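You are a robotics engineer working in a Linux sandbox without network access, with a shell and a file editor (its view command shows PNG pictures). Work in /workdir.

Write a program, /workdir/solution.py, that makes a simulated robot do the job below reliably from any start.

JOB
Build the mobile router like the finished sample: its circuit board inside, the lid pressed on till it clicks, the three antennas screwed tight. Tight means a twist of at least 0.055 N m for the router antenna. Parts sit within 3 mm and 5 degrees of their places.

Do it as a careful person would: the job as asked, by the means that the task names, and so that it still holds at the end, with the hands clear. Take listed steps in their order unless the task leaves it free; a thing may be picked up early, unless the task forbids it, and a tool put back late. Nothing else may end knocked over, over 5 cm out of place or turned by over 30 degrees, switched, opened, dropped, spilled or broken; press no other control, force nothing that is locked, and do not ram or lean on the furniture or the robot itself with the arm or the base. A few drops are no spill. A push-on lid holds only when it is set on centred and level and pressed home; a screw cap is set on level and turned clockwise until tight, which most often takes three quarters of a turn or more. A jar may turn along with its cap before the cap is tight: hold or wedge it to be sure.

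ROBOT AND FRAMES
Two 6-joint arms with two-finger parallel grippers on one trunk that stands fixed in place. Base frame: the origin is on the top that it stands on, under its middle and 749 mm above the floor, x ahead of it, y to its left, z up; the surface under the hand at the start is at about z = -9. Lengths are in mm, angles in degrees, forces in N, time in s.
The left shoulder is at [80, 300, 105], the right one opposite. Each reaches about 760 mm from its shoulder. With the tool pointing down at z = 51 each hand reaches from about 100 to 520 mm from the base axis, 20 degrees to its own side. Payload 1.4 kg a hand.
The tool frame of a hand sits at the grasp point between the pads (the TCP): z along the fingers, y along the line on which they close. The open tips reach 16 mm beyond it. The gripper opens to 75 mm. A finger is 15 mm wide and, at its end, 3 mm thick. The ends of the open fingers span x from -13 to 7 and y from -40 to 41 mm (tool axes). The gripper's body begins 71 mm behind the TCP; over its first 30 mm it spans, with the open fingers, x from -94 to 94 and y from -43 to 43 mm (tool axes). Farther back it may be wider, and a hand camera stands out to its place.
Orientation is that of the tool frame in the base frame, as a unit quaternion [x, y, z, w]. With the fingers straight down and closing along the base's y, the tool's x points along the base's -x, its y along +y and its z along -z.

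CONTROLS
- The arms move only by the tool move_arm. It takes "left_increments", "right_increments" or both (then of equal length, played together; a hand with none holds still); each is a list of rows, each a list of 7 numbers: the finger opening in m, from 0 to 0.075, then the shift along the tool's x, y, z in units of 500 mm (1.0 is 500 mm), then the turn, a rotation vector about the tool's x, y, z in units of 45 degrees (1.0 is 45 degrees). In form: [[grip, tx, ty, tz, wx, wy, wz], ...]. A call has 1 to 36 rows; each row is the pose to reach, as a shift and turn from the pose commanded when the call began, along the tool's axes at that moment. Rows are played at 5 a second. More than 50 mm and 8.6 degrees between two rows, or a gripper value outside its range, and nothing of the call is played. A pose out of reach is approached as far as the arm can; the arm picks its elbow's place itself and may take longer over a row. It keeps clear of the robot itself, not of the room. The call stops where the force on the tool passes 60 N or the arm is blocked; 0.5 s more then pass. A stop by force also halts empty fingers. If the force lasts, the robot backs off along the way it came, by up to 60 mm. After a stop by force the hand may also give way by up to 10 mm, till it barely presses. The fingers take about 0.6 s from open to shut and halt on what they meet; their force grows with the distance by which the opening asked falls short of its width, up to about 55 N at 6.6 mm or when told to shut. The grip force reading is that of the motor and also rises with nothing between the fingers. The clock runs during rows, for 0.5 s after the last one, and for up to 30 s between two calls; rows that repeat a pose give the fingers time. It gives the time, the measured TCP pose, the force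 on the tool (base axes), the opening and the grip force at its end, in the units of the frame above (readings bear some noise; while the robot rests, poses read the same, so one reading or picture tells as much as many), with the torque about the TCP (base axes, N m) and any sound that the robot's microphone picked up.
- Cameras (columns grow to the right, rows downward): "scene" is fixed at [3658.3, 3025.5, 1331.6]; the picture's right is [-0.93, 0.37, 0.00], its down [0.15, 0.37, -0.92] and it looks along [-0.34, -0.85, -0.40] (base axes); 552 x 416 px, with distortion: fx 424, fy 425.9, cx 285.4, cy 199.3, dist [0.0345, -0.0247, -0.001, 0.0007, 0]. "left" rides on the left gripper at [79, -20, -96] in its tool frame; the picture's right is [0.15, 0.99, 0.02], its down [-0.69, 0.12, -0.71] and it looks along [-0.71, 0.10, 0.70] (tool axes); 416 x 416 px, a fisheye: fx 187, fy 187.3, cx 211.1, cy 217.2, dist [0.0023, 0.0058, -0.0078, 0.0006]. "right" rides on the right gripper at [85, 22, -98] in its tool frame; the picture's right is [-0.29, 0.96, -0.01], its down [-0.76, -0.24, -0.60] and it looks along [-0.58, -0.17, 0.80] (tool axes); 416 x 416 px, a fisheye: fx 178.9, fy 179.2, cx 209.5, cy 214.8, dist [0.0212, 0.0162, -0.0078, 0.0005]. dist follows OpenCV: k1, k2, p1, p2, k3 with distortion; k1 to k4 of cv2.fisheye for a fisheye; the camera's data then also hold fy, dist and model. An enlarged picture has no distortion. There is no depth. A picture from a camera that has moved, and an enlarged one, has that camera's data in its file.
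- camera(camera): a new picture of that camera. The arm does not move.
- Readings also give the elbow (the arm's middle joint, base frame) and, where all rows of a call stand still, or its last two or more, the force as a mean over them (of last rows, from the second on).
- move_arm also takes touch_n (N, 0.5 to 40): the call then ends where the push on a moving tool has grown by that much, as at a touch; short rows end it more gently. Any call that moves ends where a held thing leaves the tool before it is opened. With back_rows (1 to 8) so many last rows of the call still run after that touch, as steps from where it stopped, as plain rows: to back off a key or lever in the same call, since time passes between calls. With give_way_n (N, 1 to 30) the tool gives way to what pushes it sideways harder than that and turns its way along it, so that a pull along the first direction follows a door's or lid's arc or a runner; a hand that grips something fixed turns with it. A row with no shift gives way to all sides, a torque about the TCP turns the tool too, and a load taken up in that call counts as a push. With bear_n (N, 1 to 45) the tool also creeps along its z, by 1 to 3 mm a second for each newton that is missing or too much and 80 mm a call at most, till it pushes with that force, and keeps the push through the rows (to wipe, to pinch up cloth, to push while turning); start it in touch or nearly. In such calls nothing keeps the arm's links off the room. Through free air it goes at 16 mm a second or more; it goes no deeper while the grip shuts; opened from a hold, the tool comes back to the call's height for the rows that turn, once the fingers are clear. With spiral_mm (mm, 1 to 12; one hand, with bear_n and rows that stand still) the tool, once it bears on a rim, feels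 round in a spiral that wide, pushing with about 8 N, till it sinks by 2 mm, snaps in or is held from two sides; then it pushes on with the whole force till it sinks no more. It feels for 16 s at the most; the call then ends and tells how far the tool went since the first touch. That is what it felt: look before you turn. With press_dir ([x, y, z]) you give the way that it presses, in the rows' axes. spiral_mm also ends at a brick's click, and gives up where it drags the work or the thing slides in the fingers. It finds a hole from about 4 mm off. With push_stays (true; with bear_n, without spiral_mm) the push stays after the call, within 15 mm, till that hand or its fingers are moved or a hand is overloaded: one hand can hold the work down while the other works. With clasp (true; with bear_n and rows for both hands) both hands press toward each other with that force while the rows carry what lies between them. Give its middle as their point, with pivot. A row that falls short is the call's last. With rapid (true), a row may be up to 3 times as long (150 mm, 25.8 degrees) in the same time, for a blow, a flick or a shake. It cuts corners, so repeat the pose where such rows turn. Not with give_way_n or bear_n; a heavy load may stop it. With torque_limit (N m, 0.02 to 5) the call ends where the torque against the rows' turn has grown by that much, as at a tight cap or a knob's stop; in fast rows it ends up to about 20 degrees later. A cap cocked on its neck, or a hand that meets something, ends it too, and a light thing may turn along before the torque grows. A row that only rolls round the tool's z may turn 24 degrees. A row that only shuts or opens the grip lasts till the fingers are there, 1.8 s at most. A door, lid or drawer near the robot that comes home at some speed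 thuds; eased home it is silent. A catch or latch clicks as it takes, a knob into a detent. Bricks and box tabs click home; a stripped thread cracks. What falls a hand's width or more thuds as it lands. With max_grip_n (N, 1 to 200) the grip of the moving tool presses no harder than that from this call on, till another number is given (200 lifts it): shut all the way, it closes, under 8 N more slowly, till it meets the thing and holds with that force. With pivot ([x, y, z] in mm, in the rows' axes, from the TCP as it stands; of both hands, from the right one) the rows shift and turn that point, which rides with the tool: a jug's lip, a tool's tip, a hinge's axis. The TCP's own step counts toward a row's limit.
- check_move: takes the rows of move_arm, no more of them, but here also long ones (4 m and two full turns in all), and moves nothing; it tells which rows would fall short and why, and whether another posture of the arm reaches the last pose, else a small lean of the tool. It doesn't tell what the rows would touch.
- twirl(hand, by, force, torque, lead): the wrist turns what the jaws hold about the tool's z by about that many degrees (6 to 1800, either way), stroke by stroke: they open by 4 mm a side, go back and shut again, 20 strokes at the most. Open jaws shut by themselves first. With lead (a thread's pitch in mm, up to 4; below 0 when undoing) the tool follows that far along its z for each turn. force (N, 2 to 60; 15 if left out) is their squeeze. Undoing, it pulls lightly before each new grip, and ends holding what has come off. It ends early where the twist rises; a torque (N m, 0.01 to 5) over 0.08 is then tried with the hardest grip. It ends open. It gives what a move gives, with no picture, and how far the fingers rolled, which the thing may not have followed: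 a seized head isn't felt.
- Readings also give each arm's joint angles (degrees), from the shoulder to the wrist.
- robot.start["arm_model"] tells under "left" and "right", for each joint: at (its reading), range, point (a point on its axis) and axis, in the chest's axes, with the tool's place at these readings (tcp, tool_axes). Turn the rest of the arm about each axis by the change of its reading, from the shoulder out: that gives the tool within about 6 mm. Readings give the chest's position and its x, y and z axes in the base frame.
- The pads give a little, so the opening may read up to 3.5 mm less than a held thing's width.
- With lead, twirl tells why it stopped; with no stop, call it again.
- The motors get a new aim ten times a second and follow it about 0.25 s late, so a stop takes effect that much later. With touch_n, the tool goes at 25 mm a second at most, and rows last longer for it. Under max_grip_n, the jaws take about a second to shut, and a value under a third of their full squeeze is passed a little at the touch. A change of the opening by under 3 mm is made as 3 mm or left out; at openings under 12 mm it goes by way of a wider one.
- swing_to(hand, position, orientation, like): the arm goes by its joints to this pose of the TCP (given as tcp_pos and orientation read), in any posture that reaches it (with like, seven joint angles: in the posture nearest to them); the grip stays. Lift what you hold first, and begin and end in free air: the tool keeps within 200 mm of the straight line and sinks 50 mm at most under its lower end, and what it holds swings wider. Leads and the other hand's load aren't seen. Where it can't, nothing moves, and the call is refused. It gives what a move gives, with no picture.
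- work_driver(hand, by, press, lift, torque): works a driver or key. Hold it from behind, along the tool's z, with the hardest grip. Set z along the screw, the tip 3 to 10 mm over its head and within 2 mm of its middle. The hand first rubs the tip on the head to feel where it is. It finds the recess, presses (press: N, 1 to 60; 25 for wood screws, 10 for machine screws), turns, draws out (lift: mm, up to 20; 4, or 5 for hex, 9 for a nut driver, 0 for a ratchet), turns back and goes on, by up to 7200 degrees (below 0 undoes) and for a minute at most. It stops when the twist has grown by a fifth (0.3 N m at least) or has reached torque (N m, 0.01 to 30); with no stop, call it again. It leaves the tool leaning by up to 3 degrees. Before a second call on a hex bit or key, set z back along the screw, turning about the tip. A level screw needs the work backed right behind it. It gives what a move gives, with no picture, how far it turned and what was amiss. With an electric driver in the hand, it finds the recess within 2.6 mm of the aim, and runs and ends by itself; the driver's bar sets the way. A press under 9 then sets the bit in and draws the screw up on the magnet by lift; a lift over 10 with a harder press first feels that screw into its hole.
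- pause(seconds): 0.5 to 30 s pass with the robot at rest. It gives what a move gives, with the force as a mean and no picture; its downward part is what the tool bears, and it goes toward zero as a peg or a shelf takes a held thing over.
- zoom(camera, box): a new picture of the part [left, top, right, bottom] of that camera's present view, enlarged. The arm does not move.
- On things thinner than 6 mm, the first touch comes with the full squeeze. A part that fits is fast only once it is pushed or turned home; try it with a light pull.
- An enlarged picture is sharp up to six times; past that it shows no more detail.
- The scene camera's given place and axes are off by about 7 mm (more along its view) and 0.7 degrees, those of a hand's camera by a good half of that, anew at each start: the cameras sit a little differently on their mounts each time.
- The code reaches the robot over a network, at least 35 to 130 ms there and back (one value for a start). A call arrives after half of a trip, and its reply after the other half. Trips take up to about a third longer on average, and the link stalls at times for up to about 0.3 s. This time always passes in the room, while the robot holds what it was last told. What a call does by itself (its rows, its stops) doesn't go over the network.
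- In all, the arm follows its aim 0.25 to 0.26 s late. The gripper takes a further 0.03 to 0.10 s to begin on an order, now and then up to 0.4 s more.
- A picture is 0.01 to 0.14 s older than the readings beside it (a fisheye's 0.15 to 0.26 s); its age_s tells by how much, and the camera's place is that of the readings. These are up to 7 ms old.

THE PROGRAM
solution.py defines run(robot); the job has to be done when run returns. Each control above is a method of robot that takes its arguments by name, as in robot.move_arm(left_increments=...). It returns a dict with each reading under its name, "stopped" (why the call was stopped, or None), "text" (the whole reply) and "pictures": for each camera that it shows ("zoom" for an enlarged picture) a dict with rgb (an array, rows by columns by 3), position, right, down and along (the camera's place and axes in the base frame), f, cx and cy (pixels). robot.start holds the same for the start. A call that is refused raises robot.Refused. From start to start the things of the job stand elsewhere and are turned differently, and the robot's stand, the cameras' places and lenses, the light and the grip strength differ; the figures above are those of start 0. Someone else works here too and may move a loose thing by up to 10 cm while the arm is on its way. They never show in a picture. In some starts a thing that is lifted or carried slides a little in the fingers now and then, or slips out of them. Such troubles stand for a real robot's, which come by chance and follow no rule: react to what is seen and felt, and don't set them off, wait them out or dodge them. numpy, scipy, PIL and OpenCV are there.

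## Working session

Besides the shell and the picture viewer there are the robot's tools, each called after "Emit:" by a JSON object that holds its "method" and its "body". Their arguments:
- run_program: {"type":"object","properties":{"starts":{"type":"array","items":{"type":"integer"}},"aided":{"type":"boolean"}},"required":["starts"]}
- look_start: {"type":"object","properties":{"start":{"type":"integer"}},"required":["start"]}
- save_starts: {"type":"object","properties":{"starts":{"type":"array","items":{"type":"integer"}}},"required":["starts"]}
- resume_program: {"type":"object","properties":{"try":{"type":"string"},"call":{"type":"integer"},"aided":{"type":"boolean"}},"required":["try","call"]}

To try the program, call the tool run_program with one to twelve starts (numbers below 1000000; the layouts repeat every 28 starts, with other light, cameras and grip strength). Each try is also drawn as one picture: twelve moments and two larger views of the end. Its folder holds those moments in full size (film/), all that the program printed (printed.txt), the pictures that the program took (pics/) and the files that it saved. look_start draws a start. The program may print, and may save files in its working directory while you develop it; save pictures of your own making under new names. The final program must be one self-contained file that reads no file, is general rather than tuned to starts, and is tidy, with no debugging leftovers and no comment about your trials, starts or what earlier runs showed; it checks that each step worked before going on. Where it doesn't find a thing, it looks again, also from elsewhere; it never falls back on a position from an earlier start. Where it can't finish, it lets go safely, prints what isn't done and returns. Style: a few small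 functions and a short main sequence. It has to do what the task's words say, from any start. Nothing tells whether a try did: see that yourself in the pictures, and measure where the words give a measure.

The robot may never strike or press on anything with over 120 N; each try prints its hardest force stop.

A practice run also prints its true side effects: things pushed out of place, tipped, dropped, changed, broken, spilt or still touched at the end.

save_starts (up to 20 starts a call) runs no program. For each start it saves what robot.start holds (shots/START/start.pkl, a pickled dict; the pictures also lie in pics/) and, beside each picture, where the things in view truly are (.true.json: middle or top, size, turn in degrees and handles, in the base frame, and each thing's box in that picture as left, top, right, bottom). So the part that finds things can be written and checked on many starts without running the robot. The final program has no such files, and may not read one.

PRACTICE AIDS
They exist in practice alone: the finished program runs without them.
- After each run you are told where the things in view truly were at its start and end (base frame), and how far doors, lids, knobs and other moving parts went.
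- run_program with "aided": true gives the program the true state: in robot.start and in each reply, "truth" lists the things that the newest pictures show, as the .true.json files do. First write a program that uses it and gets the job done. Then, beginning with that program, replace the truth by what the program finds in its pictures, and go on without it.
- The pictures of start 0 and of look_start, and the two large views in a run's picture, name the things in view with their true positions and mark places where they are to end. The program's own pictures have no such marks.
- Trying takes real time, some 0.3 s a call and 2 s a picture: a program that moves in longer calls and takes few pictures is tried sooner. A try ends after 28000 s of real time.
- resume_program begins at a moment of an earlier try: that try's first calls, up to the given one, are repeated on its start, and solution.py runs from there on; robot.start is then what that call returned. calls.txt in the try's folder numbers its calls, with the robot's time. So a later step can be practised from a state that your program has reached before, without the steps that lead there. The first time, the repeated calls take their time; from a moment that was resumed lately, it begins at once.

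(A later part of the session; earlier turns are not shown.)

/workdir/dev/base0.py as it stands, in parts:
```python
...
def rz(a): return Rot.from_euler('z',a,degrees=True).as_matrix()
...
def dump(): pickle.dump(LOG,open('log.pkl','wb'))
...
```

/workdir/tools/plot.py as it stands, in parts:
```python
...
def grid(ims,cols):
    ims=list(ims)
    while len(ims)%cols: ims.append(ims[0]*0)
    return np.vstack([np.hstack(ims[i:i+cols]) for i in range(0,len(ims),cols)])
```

View /workdir/v/t.jpg

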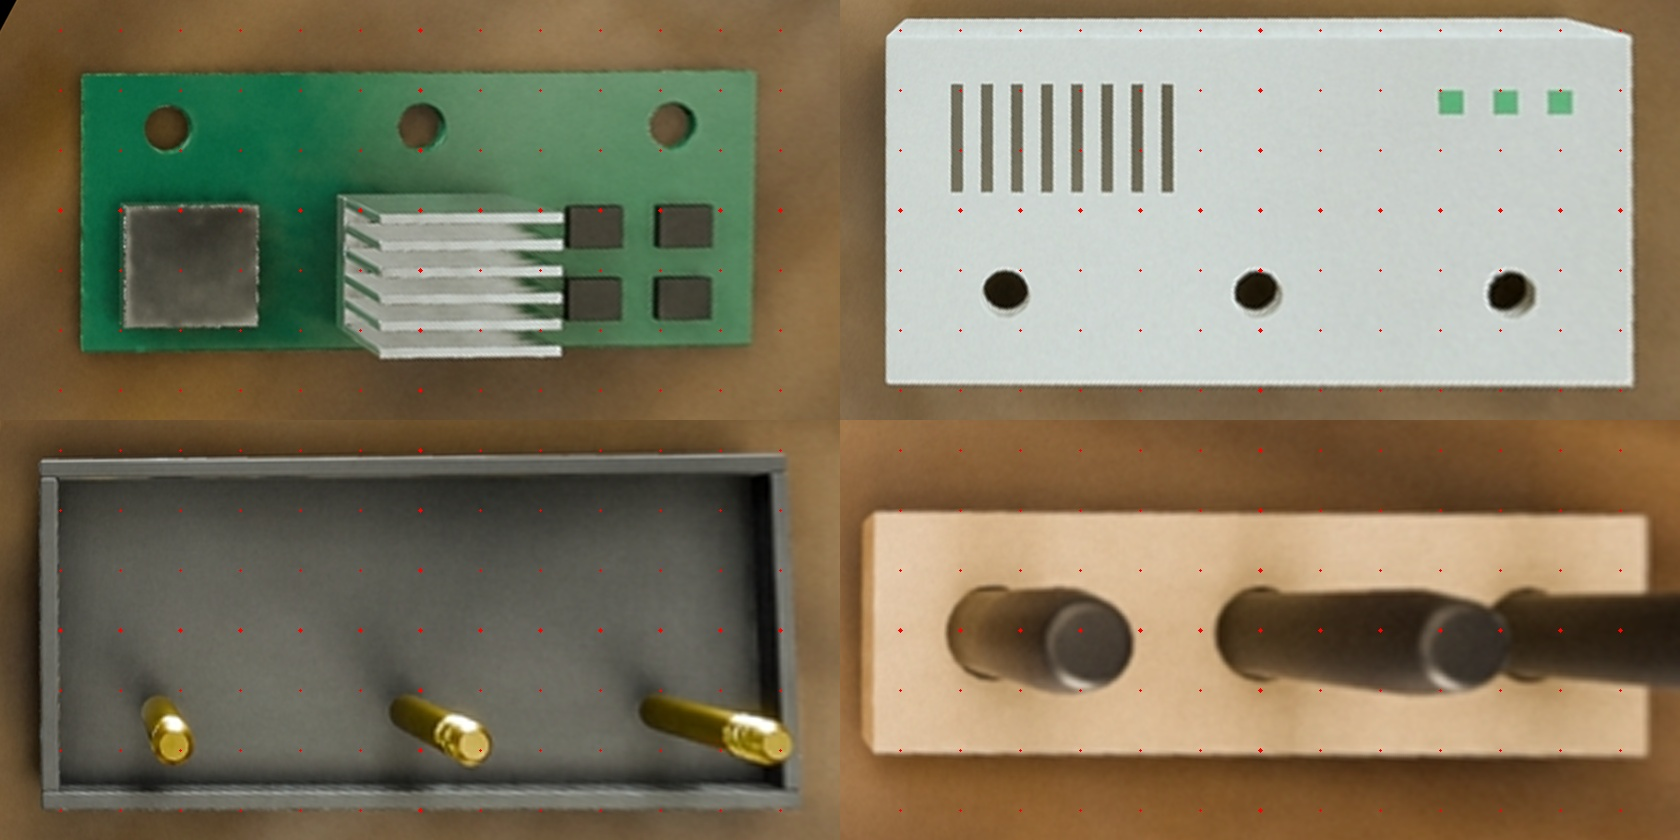

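```bash
cd /workdir; cat > dev/vis0.py <<'E'
import numpy as np, cv2
from scipy.spatial import ConvexHull
from scipy.spatial.transform import Rotation as Rot
def pose(R=np.eye(3),p=(0,0,0)):
    T=np.eye(4);T[:3,:3]=R;T[:3,3]=p;return T
inv=np.linalg.inv
def apply(T,P): return np.asarray(P,float)@T[:3,:3].T+T[:3,3]
def unit(v): return v/(np.linalg.norm(v,axis=-1,keepdims=True)+1e-12)
def from_twist(x): return pose(Rot.from_rotvec(x[3:],degrees=True).as_matrix(),x[:3])
def twist(T): return np.r_[T[:3,3],Rot.from_matrix(T[:3,:3]).as_rotvec(degrees=True)]
LIGHT=np.array([.2,.35,.45]);GREEN=np.array([-1.,1,0]);GREY=np.array([-1.,-.1,.7]);BRASS=np.array([.8,.5,-1.]);WOOD=np.array([.3,.4,.3]);BLACK=np.array([-.9,-.3,.3])
def rect(x,y,w,h,z): return np.array([[x+a*w/2,y+b*h/2,z] for a,b in((-1,-1),(1,-1),(1,1),(-1,1))])
def ring(x,y,r,z,n=20):
    a=np.arange(n)*2*np.pi/n;return np.c_[x+r*np.cos(a),y+r*np.sin(a),np.full(n,z)]
class Shape:
    def __init__(s,edges=(),hulls=()): s.edges=np.array(edges).reshape(-1,6,3);s.hulls=list(hulls)
    def __add__(s,o): return Shape(np.r_[s.edges,o.edges],s.hulls+o.hulls)
def loft(rings,key,hole=False,solid=True,gap=3.,tag=0):
    R=np.array(rings,float);N=np.roll(R,-1,1)
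    side=unit(np.cross(N[:-1]-R[:-1],R[1:]-R[:-1]))*(-1 if hole else 1)
    up=np.broadcast_to(unit(np.cross(R[0,1]-R[0,0],R[0,2]-R[0,1])),(1,*R.shape[1:]))
    F=np.r_[-up,side,up];E=[]
    segs=[(R[i,j],N[i,j],F[i,j],F[i+1,j]) for i in range(len(R)) for j in range(R.shape[1])]
    segs+=[(R[i,j],R[i+1,j],side[i,j-1],side[i,j]) for i in range(len(R)-1) for j in range(R.shape[1]) if np.linalg.norm(R[i+1,j]-R[i,j])>gap]
    for a,b,n1,n2 in segs:
        n=max(1,int(np.linalg.norm(b-a)/gap))
        E+=[(a+(b-a)*(k+.5)/n,unit(b-a),n1,n2,key,(tag,0,0)) for k in range(n)]
    return Shape(E,[np.unique(ConvexHull(R.reshape(-1,3)).equations.round(4),axis=0)] if solid and not hole else [])
def box(x,y,w,h,z0,z1,key,**k): return loft([rect(x,y,w,h,z0),rect(x,y,w,h,z1)],key,**k)
def rod(x,y,prof,key,n=20,**k): return loft([ring(x,y,r,z,n) for r,z in prof],key,**k)
def mark(x,y,w,h,z,key,**k): return box(x,y,w,h,z,z+.01,key,solid=False,**k)
def total(l): return sum(l,Shape())
def hidden(P,eye,hulls):
    out=np.zeros(len(P),bool);D=eye-P
    for H in hulls:
        gap=-(P@H[:,:3].T+H[:,3]+.25);rate=D@H[:,:3].T+1e-9;t=gap/rate
        out|=np.where(rate<0,t,0).max(1).clip(0)<np.where(rate>0,t,1).min(1)
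    return out
class View:
    def __init__(s,p):
        s.p=p;s.rgb=cv2.GaussianBlur(p['rgb'].astype('f4'),(0,0),.7)
        U,_,V=np.linalg.svd(np.array([p['right'],p['down'],p['along']]).T);s.T=pose(U@V,p['position'])
    def project(s,P):
        p=s.p;f=np.array([p['f'],p.get('fy',p['f'])]);c=np.array([p['cx'],p['cy']])
        if p.get('model')!='fisheye': return c+f*P[...,:2]/P[...,2:].clip(1)
        r=np.linalg.norm(P[...,:2],axis=-1,keepdims=True)+1e-9;th=np.arctan2(r,P[...,2:]).clip(0,1.4)
        return c+f*P[...,:2]/r*th*np.polyval([*p['dist'][::-1],1],th*th)
    def sample(s,u):
        u=u.astype('f4');return cv2.remap(s.rgb,u[...,0],u[...,1],cv2.INTER_LINEAR,borderMode=cv2.BORDER_REPLICATE)
def outline(view,shape,T,blockers=()):
    """T: shape in camera (may hold scale)"""
    eye=inv(T)[:3,3];E=shape.edges;v=eye-E[:,0]
    E=E[(E[:,2]*v).sum(1)*(E[:,3]*v).sum(1)<0]
    E=E[~hidden(E[:,0],eye,shape.hulls)]
    P=apply(T,E[:,0]);u=view.project(P)
    t=unit(view.project(apply(T,E[:,0]+.1*E[:,1]))-u);n=t[:,::-1]*[1,-1]
    n*=np.sign(((view.project(apply(T,E[:,0]+.1*(E[:,2]+E[:,3])))-u)*n).sum(1))[:,None]
    keep=((u>4)&(u<411)).all(1)&~hidden(P,np.zeros(3),blockers)
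    return E[keep],u[keep],n[keep]
def evidence(view,E,u,n,R):
    d=np.arange(-R-1,R+2.);L=u[:,None]+d[:,None]*n[:,None];t=n[:,None,::-1]*[1,-1]
    c=(view.sample(L)+view.sample(L+t)+view.sample(L-t))/3
    lev=cv2.blur(c,(7,1))+12
    return ((c[:,:-2]-c[:,2:])/lev[:,1:-1]*E[:,None,4]).sum(2)
def measure(view,E,u,n,R):
    e=evidence(view,E,u,n,R+1);d=np.arange(-R,R+1)
    a,b,c=e[:,:-2],e[:,1:-1],e[:,2:]
    sc=np.where((b>=a)&(b>c),np.sqrt(b.clip(0)),0)*np.exp(-.5*(d/R)**2)
    k=sc.argmax(1);i=np.arange(len(k));a,b,c=a[i,k],b[i,k],c[i,k]
    return d[k]+(.5*(a-c)/(a-2*b+c-1e-9)).clip(-.5,.5),np.where(sc[i,k]>0,((b-.03)/.08).clip(0,1),0)
def jac(view,E,u,n,T):
    return np.stack([((view.project(apply(T@from_twist(.01*x),E[:,0]))-u)*n).sum(1)*100 for x in np.eye(6)],1)
def coarse(view,shape,T,span,blockers=()):
    E,u,n=outline(view,shape,T,blockers);J=jac(view,E,u,n,T)
    R=int(np.hypot(J[:,0],J[:,1]).max()*span*1.8)+8
    e=evidence(view,E,u,n,R).clip(0,.15);e=cv2.blur(cv2.dilate(e,np.ones((1,5))),(5,1))
    g=np.arange(-span,span+.1,1.5)
    X=np.stack(np.meshgrid(g,g,[-12,-6,0,6,12],0,0,[-4,-2,0,2,4]),-1).reshape(-1,6)
    k=(X@J.T+R+.5).astype(int).clip(0,2*R)
    return T@from_twist(X[e[np.arange(len(e)),k].sum(1).argmax()])
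def fit(view,shape,T,radii=(10,8,6,4,3,2,2),sig=(15,15,15,5,5,5),blockers=()):
    T0=T;W=np.diag(1/np.array(sig,float)**2)
    for R in radii:
        E,u,n=outline(view,shape,T,blockers);d,w0=measure(view,E,u,n,R);J=jac(view,E,u,n,T);x=np.zeros(6)
        for it in range(6):
            s=R*.22*(2 if it<2 else 1);w=w0/(1+((d-J@x)/s)**2)**2/(s*s*8)
            H=J.T@(J*w[:,None])+W;x=np.linalg.solve(H,J.T@(w*d)+W@twist(inv(T)@T0))
        T=T@from_twist(x)
    return T,float(np.mean(w0*(np.abs(d-J@x)<1))),H
def draw(view,shape,T,k=2,blockers=()):
    im=cv2.resize(view.p['rgb'][:,:,::-1],None,fx=k,fy=k,interpolation=cv2.INTER_CUBIC)
    E,u,n=outline(view,shape,T,blockers);d,w=measure(view,E,u,n,2)
    for a,g in zip(u,(np.abs(d)<1)&(w>.3)): cv2.circle(im,tuple(np.round(((a+.5)*k-.5)*8).astype(int)),int(5*k),(255,0,255) if g else (255,255,0),-1,cv2.LINE_AA,3)
    return im
E
cat > dev/models0.py <<'E'
PAR=dict(
board=dict(W=46,t=1.6,hx=42,hy=14,hr=4,sx=0,sy=-9,sw=28,sh=22,sz=17,cx=-38,cy=-9,cw=22,ch=20,cz=4,x1=28,x2=43,y1=-2,y2=-14,kw=9,kh=7,kz=2.8),
lid=dict(W=58,H=18,t=2,hx=42,hy=14,hr=4,vx=15.5,vp=5,vw=2,vy=-12,vh=18,lx=-50,lp=9,ly=-18,lw=4),
shell=dict(W=58,H=10,wall=3,hx=42,hy=14,r=3.2,z1=37.5,r2=2,z2=39,fl=2),
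holder=dict(W=40,H=24,hx=45,r0=7,r1=6,z1=84,r2=4.5,z2=86))
def make(name,p):
    g=type('P',(),p)
    if name=='board': return total([box(0,0,112,g.W,0,g.t,GREEN),box(g.sx,g.sy,g.sw,g.sh,g.t,g.sz,-GREEN*.7+LIGHT*.5),box(g.cx,g.cy,g.cw,g.ch,g.t,g.cz,-GREEN)]+[rod(x*g.hx,g.hy,[(g.hr,0),(g.hr,g.t)],GREEN,12,hole=True) for x in(-1,0,1)]+[box(x,y,g.kw,g.kh,g.t,g.kz,np.array([.2,-1,0])) for x in(g.x1,g.x2) for y in(g.y1,g.y2)])
    if name=='lid': return total([box(0,0,124,g.W,0,g.H,LIGHT)]+[rod(x*g.hx,g.hy,[(g.hr,g.H-g.t),(g.hr,g.H)],LIGHT,12,hole=True) for x in(-1,0,1)]+[mark(g.vx+g.vp*i,g.vy,g.vw,g.vh,g.H,-LIGHT,gap=6) for i in range(8)]+[mark(g.lx+g.lp*i,g.ly,g.lw,g.lw,g.H,np.array([-1,.3,0]),gap=2) for i in range(3)])
    if name=='shell': return total([box(0,0,124,g.W,0,g.H,GREY,solid=False),mark(0,0,124-2*g.wall,g.W-2*g.wall,g.H,-LIGHT)]+[rod(x*g.hx,g.hy,[(g.r,g.fl),(g.r,g.z1),(g.r2,g.z2)],BRASS,16) for x in(-1,0,1)])
    if name=='holder': return total([box(0,0,130,g.W,0,g.H,WOOD)]+[rod(x*g.hx,0,[(g.r0,g.H),(g.r1,g.z1),(g.r2,g.z2)],BLACK) for x in(-1,0,1)])
NAMES={'board':'router circuit board','lid':'router lid','shell':'router bottom shell','holder':'antenna holder'};LEN={'board':112,'lid':124,'shell':124,'holder':130}
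E
cat > dev/fit1.py <<'E'
exec(open('/workdir/dev/base0.py').read());exec(open('/workdir/dev/vis0.py').read());exec(open('/workdir/dev/models0.py').read())
import sys;sys.path.insert(0,'tools')
from plot import grid
M={n:make(n,PAR[n]) for n in PAR};OUT=[];ims=[]
for run in sys.argv[1:]:
    L=pickle.load(open(run+'/log.pkl','rb'));tr={};nz=0
    for k,h,a,r in L:
        for t in r.get('truth',[]): tr[t['name']]=t
        if k=='move': last=r;cmd=a
        if k!='zoom': continue
        nz+=1
        if nz<=6: continue
        v=View(r['pictures']['zoom']);tcp=np.array(last[h+'_tcp_pos'])
        n=min((n for n in NAMES if NAMES[n] in tr),key=lambda n:np.linalg.norm(tr[NAMES[n]]['centre'][:2]-tcp[:2]));t=tr[NAMES[n]]
        s=np.mean([tr[NAMES[m]]['size'][0]/LEN[m] for m in NAMES if NAMES[m] in tr])
        W=pose(rz(t['yaw'])*s,[*t['centre'][:2],t['foot_top_z'][0]])
        t0=time.time();T=coarse(v,M[n],inv(v.T)@W,24);T,q,H=fit(v,M[n],T);dt=time.time()-t0
        print(run[-2:],h,n,round(q,2),twist(inv(W)@v.T@T).round(1),np.sqrt(np.diag(inv(H))).round(2),round(dt,2))
        OUT.append(dict(run=run,h=h,n=n,v=v.p,T=T,W=W,q=q,s=s,last=last,cmd=cmd));ims.append(draw(v,M[n],T,1))
pickle.dump(OUT,open('dev/fits.pkl','wb'));cv2.imwrite('v/t.jpg',grid(ims[1::7],4))
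E
python3 dev/fit1.py runs/007_* | awk 'NR<=40'
```

```text
11 right board 0.67 [-3.3 -0.2 -4.2 -0.1  0.4  3.1] [0.16 0.09 0.57 0.55 0.45 0.14] 0.11
11 right board 0.67 [-6.3  1.9 -1.  -3.1  2.1  3.9] [0.09 0.2  0.39 0.47 0.39 0.24] 0.06
11 right board 0.67 [-7.5  1.6 -1.6 -2.3  1.8  3.9] [0.09 0.23 0.4  0.47 0.28 0.21] 0.06
11 right board 0.62 [-12.4  -0.1  -3.1  -2.3   2.7   4. ] [0.15 0.12 0.43 0.49 0.39 0.15] 0.06
11 right board 0.58 [-11.8  -3.7  -1.5  -0.1   0.7   3.7] [0.2  0.09 0.57 0.83 0.44 0.13] 0.06
11 right lid 0.92 [ 9.3  2.6  2.4  1.2 -3.   2.8] [0.1  0.11 0.26 0.56 0.32 0.12] 0.06
11 right lid 0.98 [ 7.8  3.9  1.7  2.3 -2.2  3.3] [0.08 0.11 0.2  0.47 0.38 0.15] 0.06
11 right lid 0.92 [13.5  6.5  1.7  1.7 -2.   3. ] [0.14 0.21 0.32 0.69 0.26 0.1 ] 0.06
11 right lid 0.98 [13.3  8.3  0.7  3.7 -1.2  3.3] [0.11 0.19 0.25 0.7  0.26 0.1 ] 0.06
11 right lid 0.98 [11.5 11.1 -0.4  2.3 -1.7  2.9] [0.09 0.12 0.27 0.48 0.4  0.13] 0.06
11 right shell 0.72 [-1.5 -8.3  2.9 -1.7  0.8  2.7] [0.1  0.14 0.31 0.39 0.33 0.15] 0.11
11 right shell 0.69 [-0.7 -6.5  2.7 -1.6 -0.4  3.1] [0.13 0.15 0.39 0.5  0.36 0.13] 0.09
11 right shell 0.67 [-3.4 -7.9  2.4 -2.9  0.4  2.8] [0.12 0.09 0.32 0.32 0.26 0.09] 0.08
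11 right shell 0.71 [  0.1 -14.9   1.6  -3.   -0.1   3.1] [0.11 0.2  0.38 0.39 0.27 0.14] 0.09
11 right shell 0.73 [  0.6 -16.1   1.2  -3.4  -0.3   3.3] [0.11 0.18 0.31 0.33 0.25 0.14] 0.08
11 left holder 0.7 [-5.5  0.8  3.5  0.  -0.1 -0.9] [0.16 0.2  0.44 0.23 0.18 0.13] 0.07
11 left holder 0.8 [-3.6 -2.   2.2 -0.4  0.4 -0.7] [0.17 0.13 0.42 0.16 0.19 0.13] 0.07
11 left holder 0.88 [-1.9 -2.8  2.8 -0.4  0.2 -0.8] [0.19 0.13 0.4  0.17 0.2  0.14] 0.07
11 left holder 0.79 [ 0.9 -1.8  2.8 -0.5  0.1 -0.7] [0.13 0.1  0.36 0.14 0.14 0.1 ] 0.07
11 left holder 0.82 [-0.   2.8  1.9  0.   0.6 -0.6] [0.14 0.16 0.38 0.19 0.24 0.11] 0.08
13 left board 0.69 [ -2.8  16.3 -11.2   3.9   2.8  -0.5] [0.11 0.24 0.36 0.45 0.35 0.25] 0.06
13 left board 0.67 [ 0.7 13.4 -3.4  4.   2.2 -0.3] [0.12 0.12 0.3  0.59 0.4  0.16] 0.06
13 left board 0.65 [ 1.2 12.4 -3.4  2.8  2.1  0.2] [0.15 0.15 0.48 0.68 0.38 0.14] 0.06
13 left board 0.69 [ 3.3  8.9 -3.3 -1.1  2.7  0.1] [0.16 0.06 0.3  0.38 0.33 0.11] 0.06
13 left board 0.68 [ 4.2 10.4 -5.9  0.6  2.9 -0.1] [0.17 0.19 0.45 0.48 0.38 0.18] 0.07
13 right lid 0.89 [ 1.2 -2.2  1.4 -0.3 -2.5 -0.3] [0.15 0.13 0.27 0.37 0.28 0.12] 0.06
13 right lid 0.93 [ 5.2 -2.2  2.8 -0.5 -3.   0.3] [0.09 0.16 0.21 0.58 0.2  0.1 ] 0.06
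13 right lid 0.92 [ 5.2 -0.1  2.3 -0.4 -3.3  0.3] [0.08 0.08 0.22 0.41 0.22 0.09] 0.06
13 right lid 0.94 [ 6.1  2.1  0.1 -0.2 -3.4  0.5] [0.1  0.17 0.26 0.48 0.34 0.18] 0.11
13 right lid 0.96 [ 5.   4.7 -1.1  1.1 -3.6  0.4] [0.09 0.11 0.21 0.48 0.37 0.13] 0.07
13 right shell 0.57 [ 0.1  3.7  4.8 -0.4 -1.5  0.1] [0.16 0.13 0.39 0.46 0.31 0.12] 0.13
13 right shell 0.58 [ 3.8  4.4  5.7  0.8 -2.1  0.4] [0.13 0.11 0.39 0.41 0.4  0.1 ] 0.09
13 right shell 0.56 [ 3.2  8.8  6.   1.7 -3.1  0.3] [0.13 0.17 0.37 0.44 0.29 0.13] 0.09
13 right shell 0.55 [ 1.4 10.8  4.6  1.6 -2.8  0.2] [0.11 0.11 0.3  0.38 0.29 0.11] 0.09
13 right shell 0.46 [-1.2  9.7  4.4 -0.5 -0.9  0.5] [0.12 0.11 0.41 0.51 0.47 0.11] 0.09
13 left holder 0.44 [18.2  0.9 -5.7 -3.2  2.5 -0.3] [0.34 0.16 0.64 0.19 0.27 0.19] 0.08
13 left holder 0.35 [11.6 -2.1 -1.3  0.6  2.   0.2] [0.67 0.2  0.78 0.3  0.44 0.19] 0.08
13 left holder 0.71 [-18.7  -2.3  -5.2  -2.7   2.    0.3] [0.13 0.13 0.31 0.17 0.15 0.13] 0.08
13 left holder 0.74 [-15.1  -4.8  -5.2  -3.3   1.6   0.4] [0.13 0.14 0.31 0.17 0.15 0.14] 0.08
13 left holder 0.72 [-13.5  -3.4  -7.7  -3.5   1.3   0.3] [0.14 0.12 0.34 0.15 0.16 0.11] 0.08
```

View /workdir/v/t.jpg

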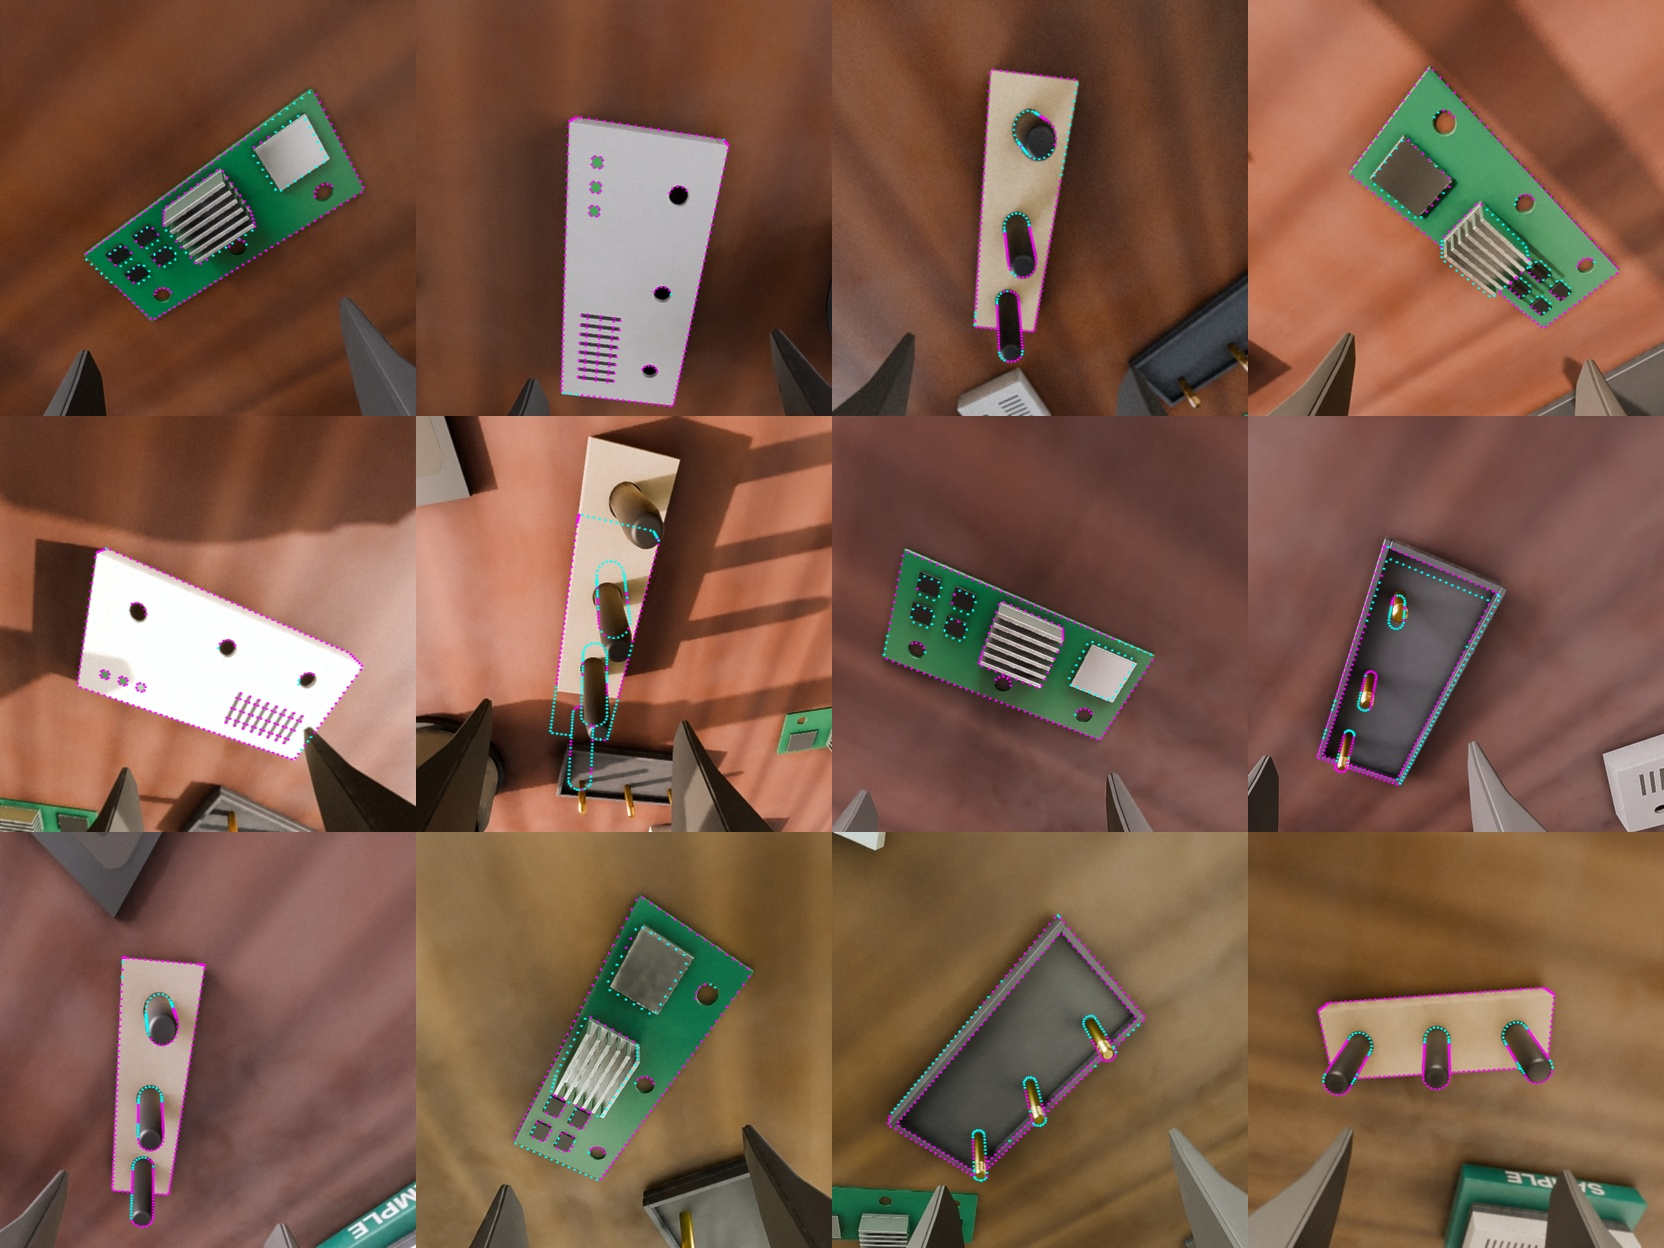

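```bash
cd /workdir; cat > dev/fit2.py <<'E'
exec(open('/workdir/dev/base0.py').read());exec(open('/workdir/dev/vis0.py').read());exec(open('/workdir/dev/models0.py').read())
import sys;sys.path.insert(0,'tools')
from plot import grid
O=pickle.load(open('dev/fits.pkl','rb'))
def refine(n,obs,p,radii=(6,5,4,3,3,2,2)):
    keys=list(p);p0=dict(p);p={k:v+.013 for k,v in p.items()}
    for R in radii:
        M=make(n,p);M.edges[:,5,0]=np.arange(len(M.edges))
        dP=[]
        for k in keys:
            for eps in(1e-4,-1e-4):
                e=make(n,dict(p,**{k:p[k]+eps})).edges
                if len(e)==len(M.edges): dP.append((e[:,0]-M.edges[:,0])/eps);break
        A=np.eye(len(keys))*.3;b=np.array([p0[k]-p[k] for k in keys])*.3
        for o in obs:
            v=View(o['v']);o['T'],o['q'],o['H']=fit(v,M,o['T'],(R,));T=o['T']
            E,u,nn=outline(v,M,T);d,w=measure(v,E,u,nn,R);J=jac(v,E,u,nn,T);i=E[:,5,0].astype(int)
            K=np.stack([((v.project(apply(T,E[:,0]+.01*q[i]))-u)*nn).sum(1)*100 for q in dP],1)
            w=w/(1+(d/(R*.4))**2)**2
            K2=K-J@np.linalg.solve(J.T@(J*w[:,None]),J.T@(K*w[:,None]))
            A+=K2.T@(K2*w[:,None]);b+=K2.T@(w*d)
        x=np.linalg.solve(A,b);p={k:p[k]+a for k,a in zip(keys,x)}
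    return p
for n in PAR:
    obs=[o for o in O if o['n']==n and o['q']>.45]
    p=refine(n,obs,PAR[n]);print(n,len(obs),np.mean([o['q'] for o in obs]).round(2),' '.join(f'{k}={v:.2f}' for k,v in p.items()))
    for run in sorted({o['run'] for o in obs}):
        ob=[dict(o) for o in obs if o['run']==run]
        q=refine(n,ob,p,(3,2,2));print('   ',round(ob[0]['s'],3),' '.join(f'{k}={v:.1f}' for k,v in q.items()))
pickle.dump(O,open('dev/fits2.pkl','wb'))
E
python3 dev/fit2.py
```

```text
board 20 0.9 W=45.42 t=1.03 hx=42.10 hy=13.76 hr=3.93 sx=-0.03 sy=-8.33 sw=28.14 sh=22.22 sz=15.76 cx=-39.04 cy=-8.16 cw=21.98 ch=19.74 cz=4.44 x1=28.54 x2=43.58 y1=-2.69 y2=-14.66 kw=8.83 kh=6.69 kz=2.30
    0.984 W=45.3 t=1.2 hx=42.2 hy=13.7 hr=4.0 sx=0.1 sy=-8.5 sw=28.1 sh=22.3 sz=15.9 cx=-39.0 cy=-8.3 cw=22.1 ch=20.0 cz=4.3 x1=28.6 x2=43.7 y1=-2.8 y2=-14.8 kw=8.8 kh=6.8 kz=2.4
    1.063 W=45.6 t=1.5 hx=41.9 hy=13.9 hr=3.8 sx=-0.1 sy=-8.1 sw=28.2 sh=22.0 sz=16.5 cx=-39.0 cy=-8.1 cw=22.1 ch=19.5 cz=5.0 x1=28.6 x2=43.6 y1=-2.6 y2=-14.6 kw=8.6 kh=6.6 kz=2.8
    0.975 W=45.2 t=1.5 hx=42.1 hy=13.8 hr=4.0 sx=0.2 sy=-8.4 sw=28.0 sh=22.3 sz=16.1 cx=-39.0 cy=-8.2 cw=22.0 ch=19.9 cz=4.6 x1=28.6 x2=43.7 y1=-2.6 y2=-14.7 kw=8.8 kh=6.4 kz=2.8
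    1.0 W=45.8 t=1.3 hx=42.2 hy=14.0 hr=4.1 sx=-0.2 sy=-7.9 sw=28.0 sh=21.9 sz=16.7 cx=-39.2 cy=-8.0 cw=22.0 ch=19.7 cz=5.2 x1=28.5 x2=43.6 y1=-2.6 y2=-14.7 kw=9.0 kh=7.0 kz=2.6
lid 20 0.99 W=58.07 H=17.99 t=2.00 hx=42.03 hy=13.95 hr=3.78 vx=14.98 vp=5.00 vw=1.81 vy=-12.05 vh=17.78 lx=-50.03 lp=9.00 ly=-18.03 lw=3.78
    0.984 W=58.1 H=18.3 t=2.0 hx=42.0 hy=14.0 hr=3.7 vx=15.0 vp=5.0 vw=1.8 vy=-12.1 vh=17.7 lx=-50.0 lp=9.0 ly=-18.1 lw=3.7
    1.063 W=58.0 H=18.0 t=2.0 hx=42.0 hy=14.0 hr=3.8 vx=15.0 vp=5.0 vw=1.8 vy=-12.0 vh=17.7 lx=-50.0 lp=9.0 ly=-18.0 lw=3.8
    0.975 W=58.0 H=17.9 t=2.0 hx=42.0 hy=13.9 hr=3.8 vx=14.9 vp=5.0 vw=1.8 vy=-12.0 vh=17.8 lx=-50.1 lp=9.0 ly=-18.0 lw=3.8
    1.0 W=58.2 H=17.9 t=2.0 hx=42.0 hy=13.9 hr=3.8 vx=15.0 vp=5.0 vw=1.9 vy=-12.0 vh=17.8 lx=-50.0 lp=9.0 ly=-18.0 lw=3.8
shell 18 0.78 W=58.43 H=9.01 wall=3.40 hx=41.76 hy=13.93 r=2.66 z1=35.25 r2=0.86 z2=38.07 fl=4.73
    0.984 W=58.4 H=8.7 wall=3.3 hx=41.8 hy=13.9 r=2.7 z1=34.9 r2=0.5 z2=38.8 fl=4.3
    1.063 W=58.5 H=8.3 wall=3.4 hx=41.7 hy=14.0 r=2.6 z1=34.8 r2=0.6 z2=37.5 fl=4.3
    0.975 W=58.0 H=10.2 wall=3.2 hx=42.0 hy=13.8 r=2.7 z1=35.5 r2=0.9 z2=38.4 fl=5.3
    1.0 W=58.5 H=9.8 wall=3.6 hx=41.8 hy=14.0 r=2.7 z1=35.8 r2=0.9 z2=38.1 fl=5.2
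holder 17 0.86 W=40.38 H=23.59 hx=44.97 r0=7.78 r1=5.93 z1=82.31 r2=5.29 z2=84.43
    0.984 W=40.4 H=23.9 hx=45.0 r0=7.7 r1=6.0 z1=81.3 r2=5.4 z2=84.4
    1.063 W=40.1 H=24.0 hx=44.9 r0=8.0 r1=5.8 z1=82.5 r2=5.5 z2=84.7
    0.975 W=40.3 H=23.8 hx=45.0 r0=7.9 r1=6.0 z1=81.5 r2=5.6 z2=83.9
    1.0 W=40.4 H=24.0 hx=45.0 r0=7.8 r1=6.0 z1=81.7 r2=5.5 z2=84.4
```

```bash
cd /workdir; cat > /tmp/a.py <<'E'
import cv2,numpy as np,pickle,sys
sys.path.insert(0,'tools')
from plot import grid
def crop(f,x,y,w): return cv2.resize(cv2.imread(f)[y:y+w,x:x+w],(480,480),interpolation=cv2.INTER_NEAREST)
ims=[crop('runs/004_start16/pics/029_zoom.png',140,10,120),crop('runs/007_start8/pics/082_zoom.png',60,150,120),crop('runs/007_start8/pics/041_zoom.png',230,110,120),crop('runs/007_start8/pics/018_zoom.png',10,80,160),crop('runs/007_start13/pics/079_zoom.png',60,80,280),crop('runs/007_start11/pics/079_zoom.png',60,80,280)]
cv2.imwrite('v/t.png',grid(ims,3))
E
python3 /tmp/a.py
```

```text
(no output)
```

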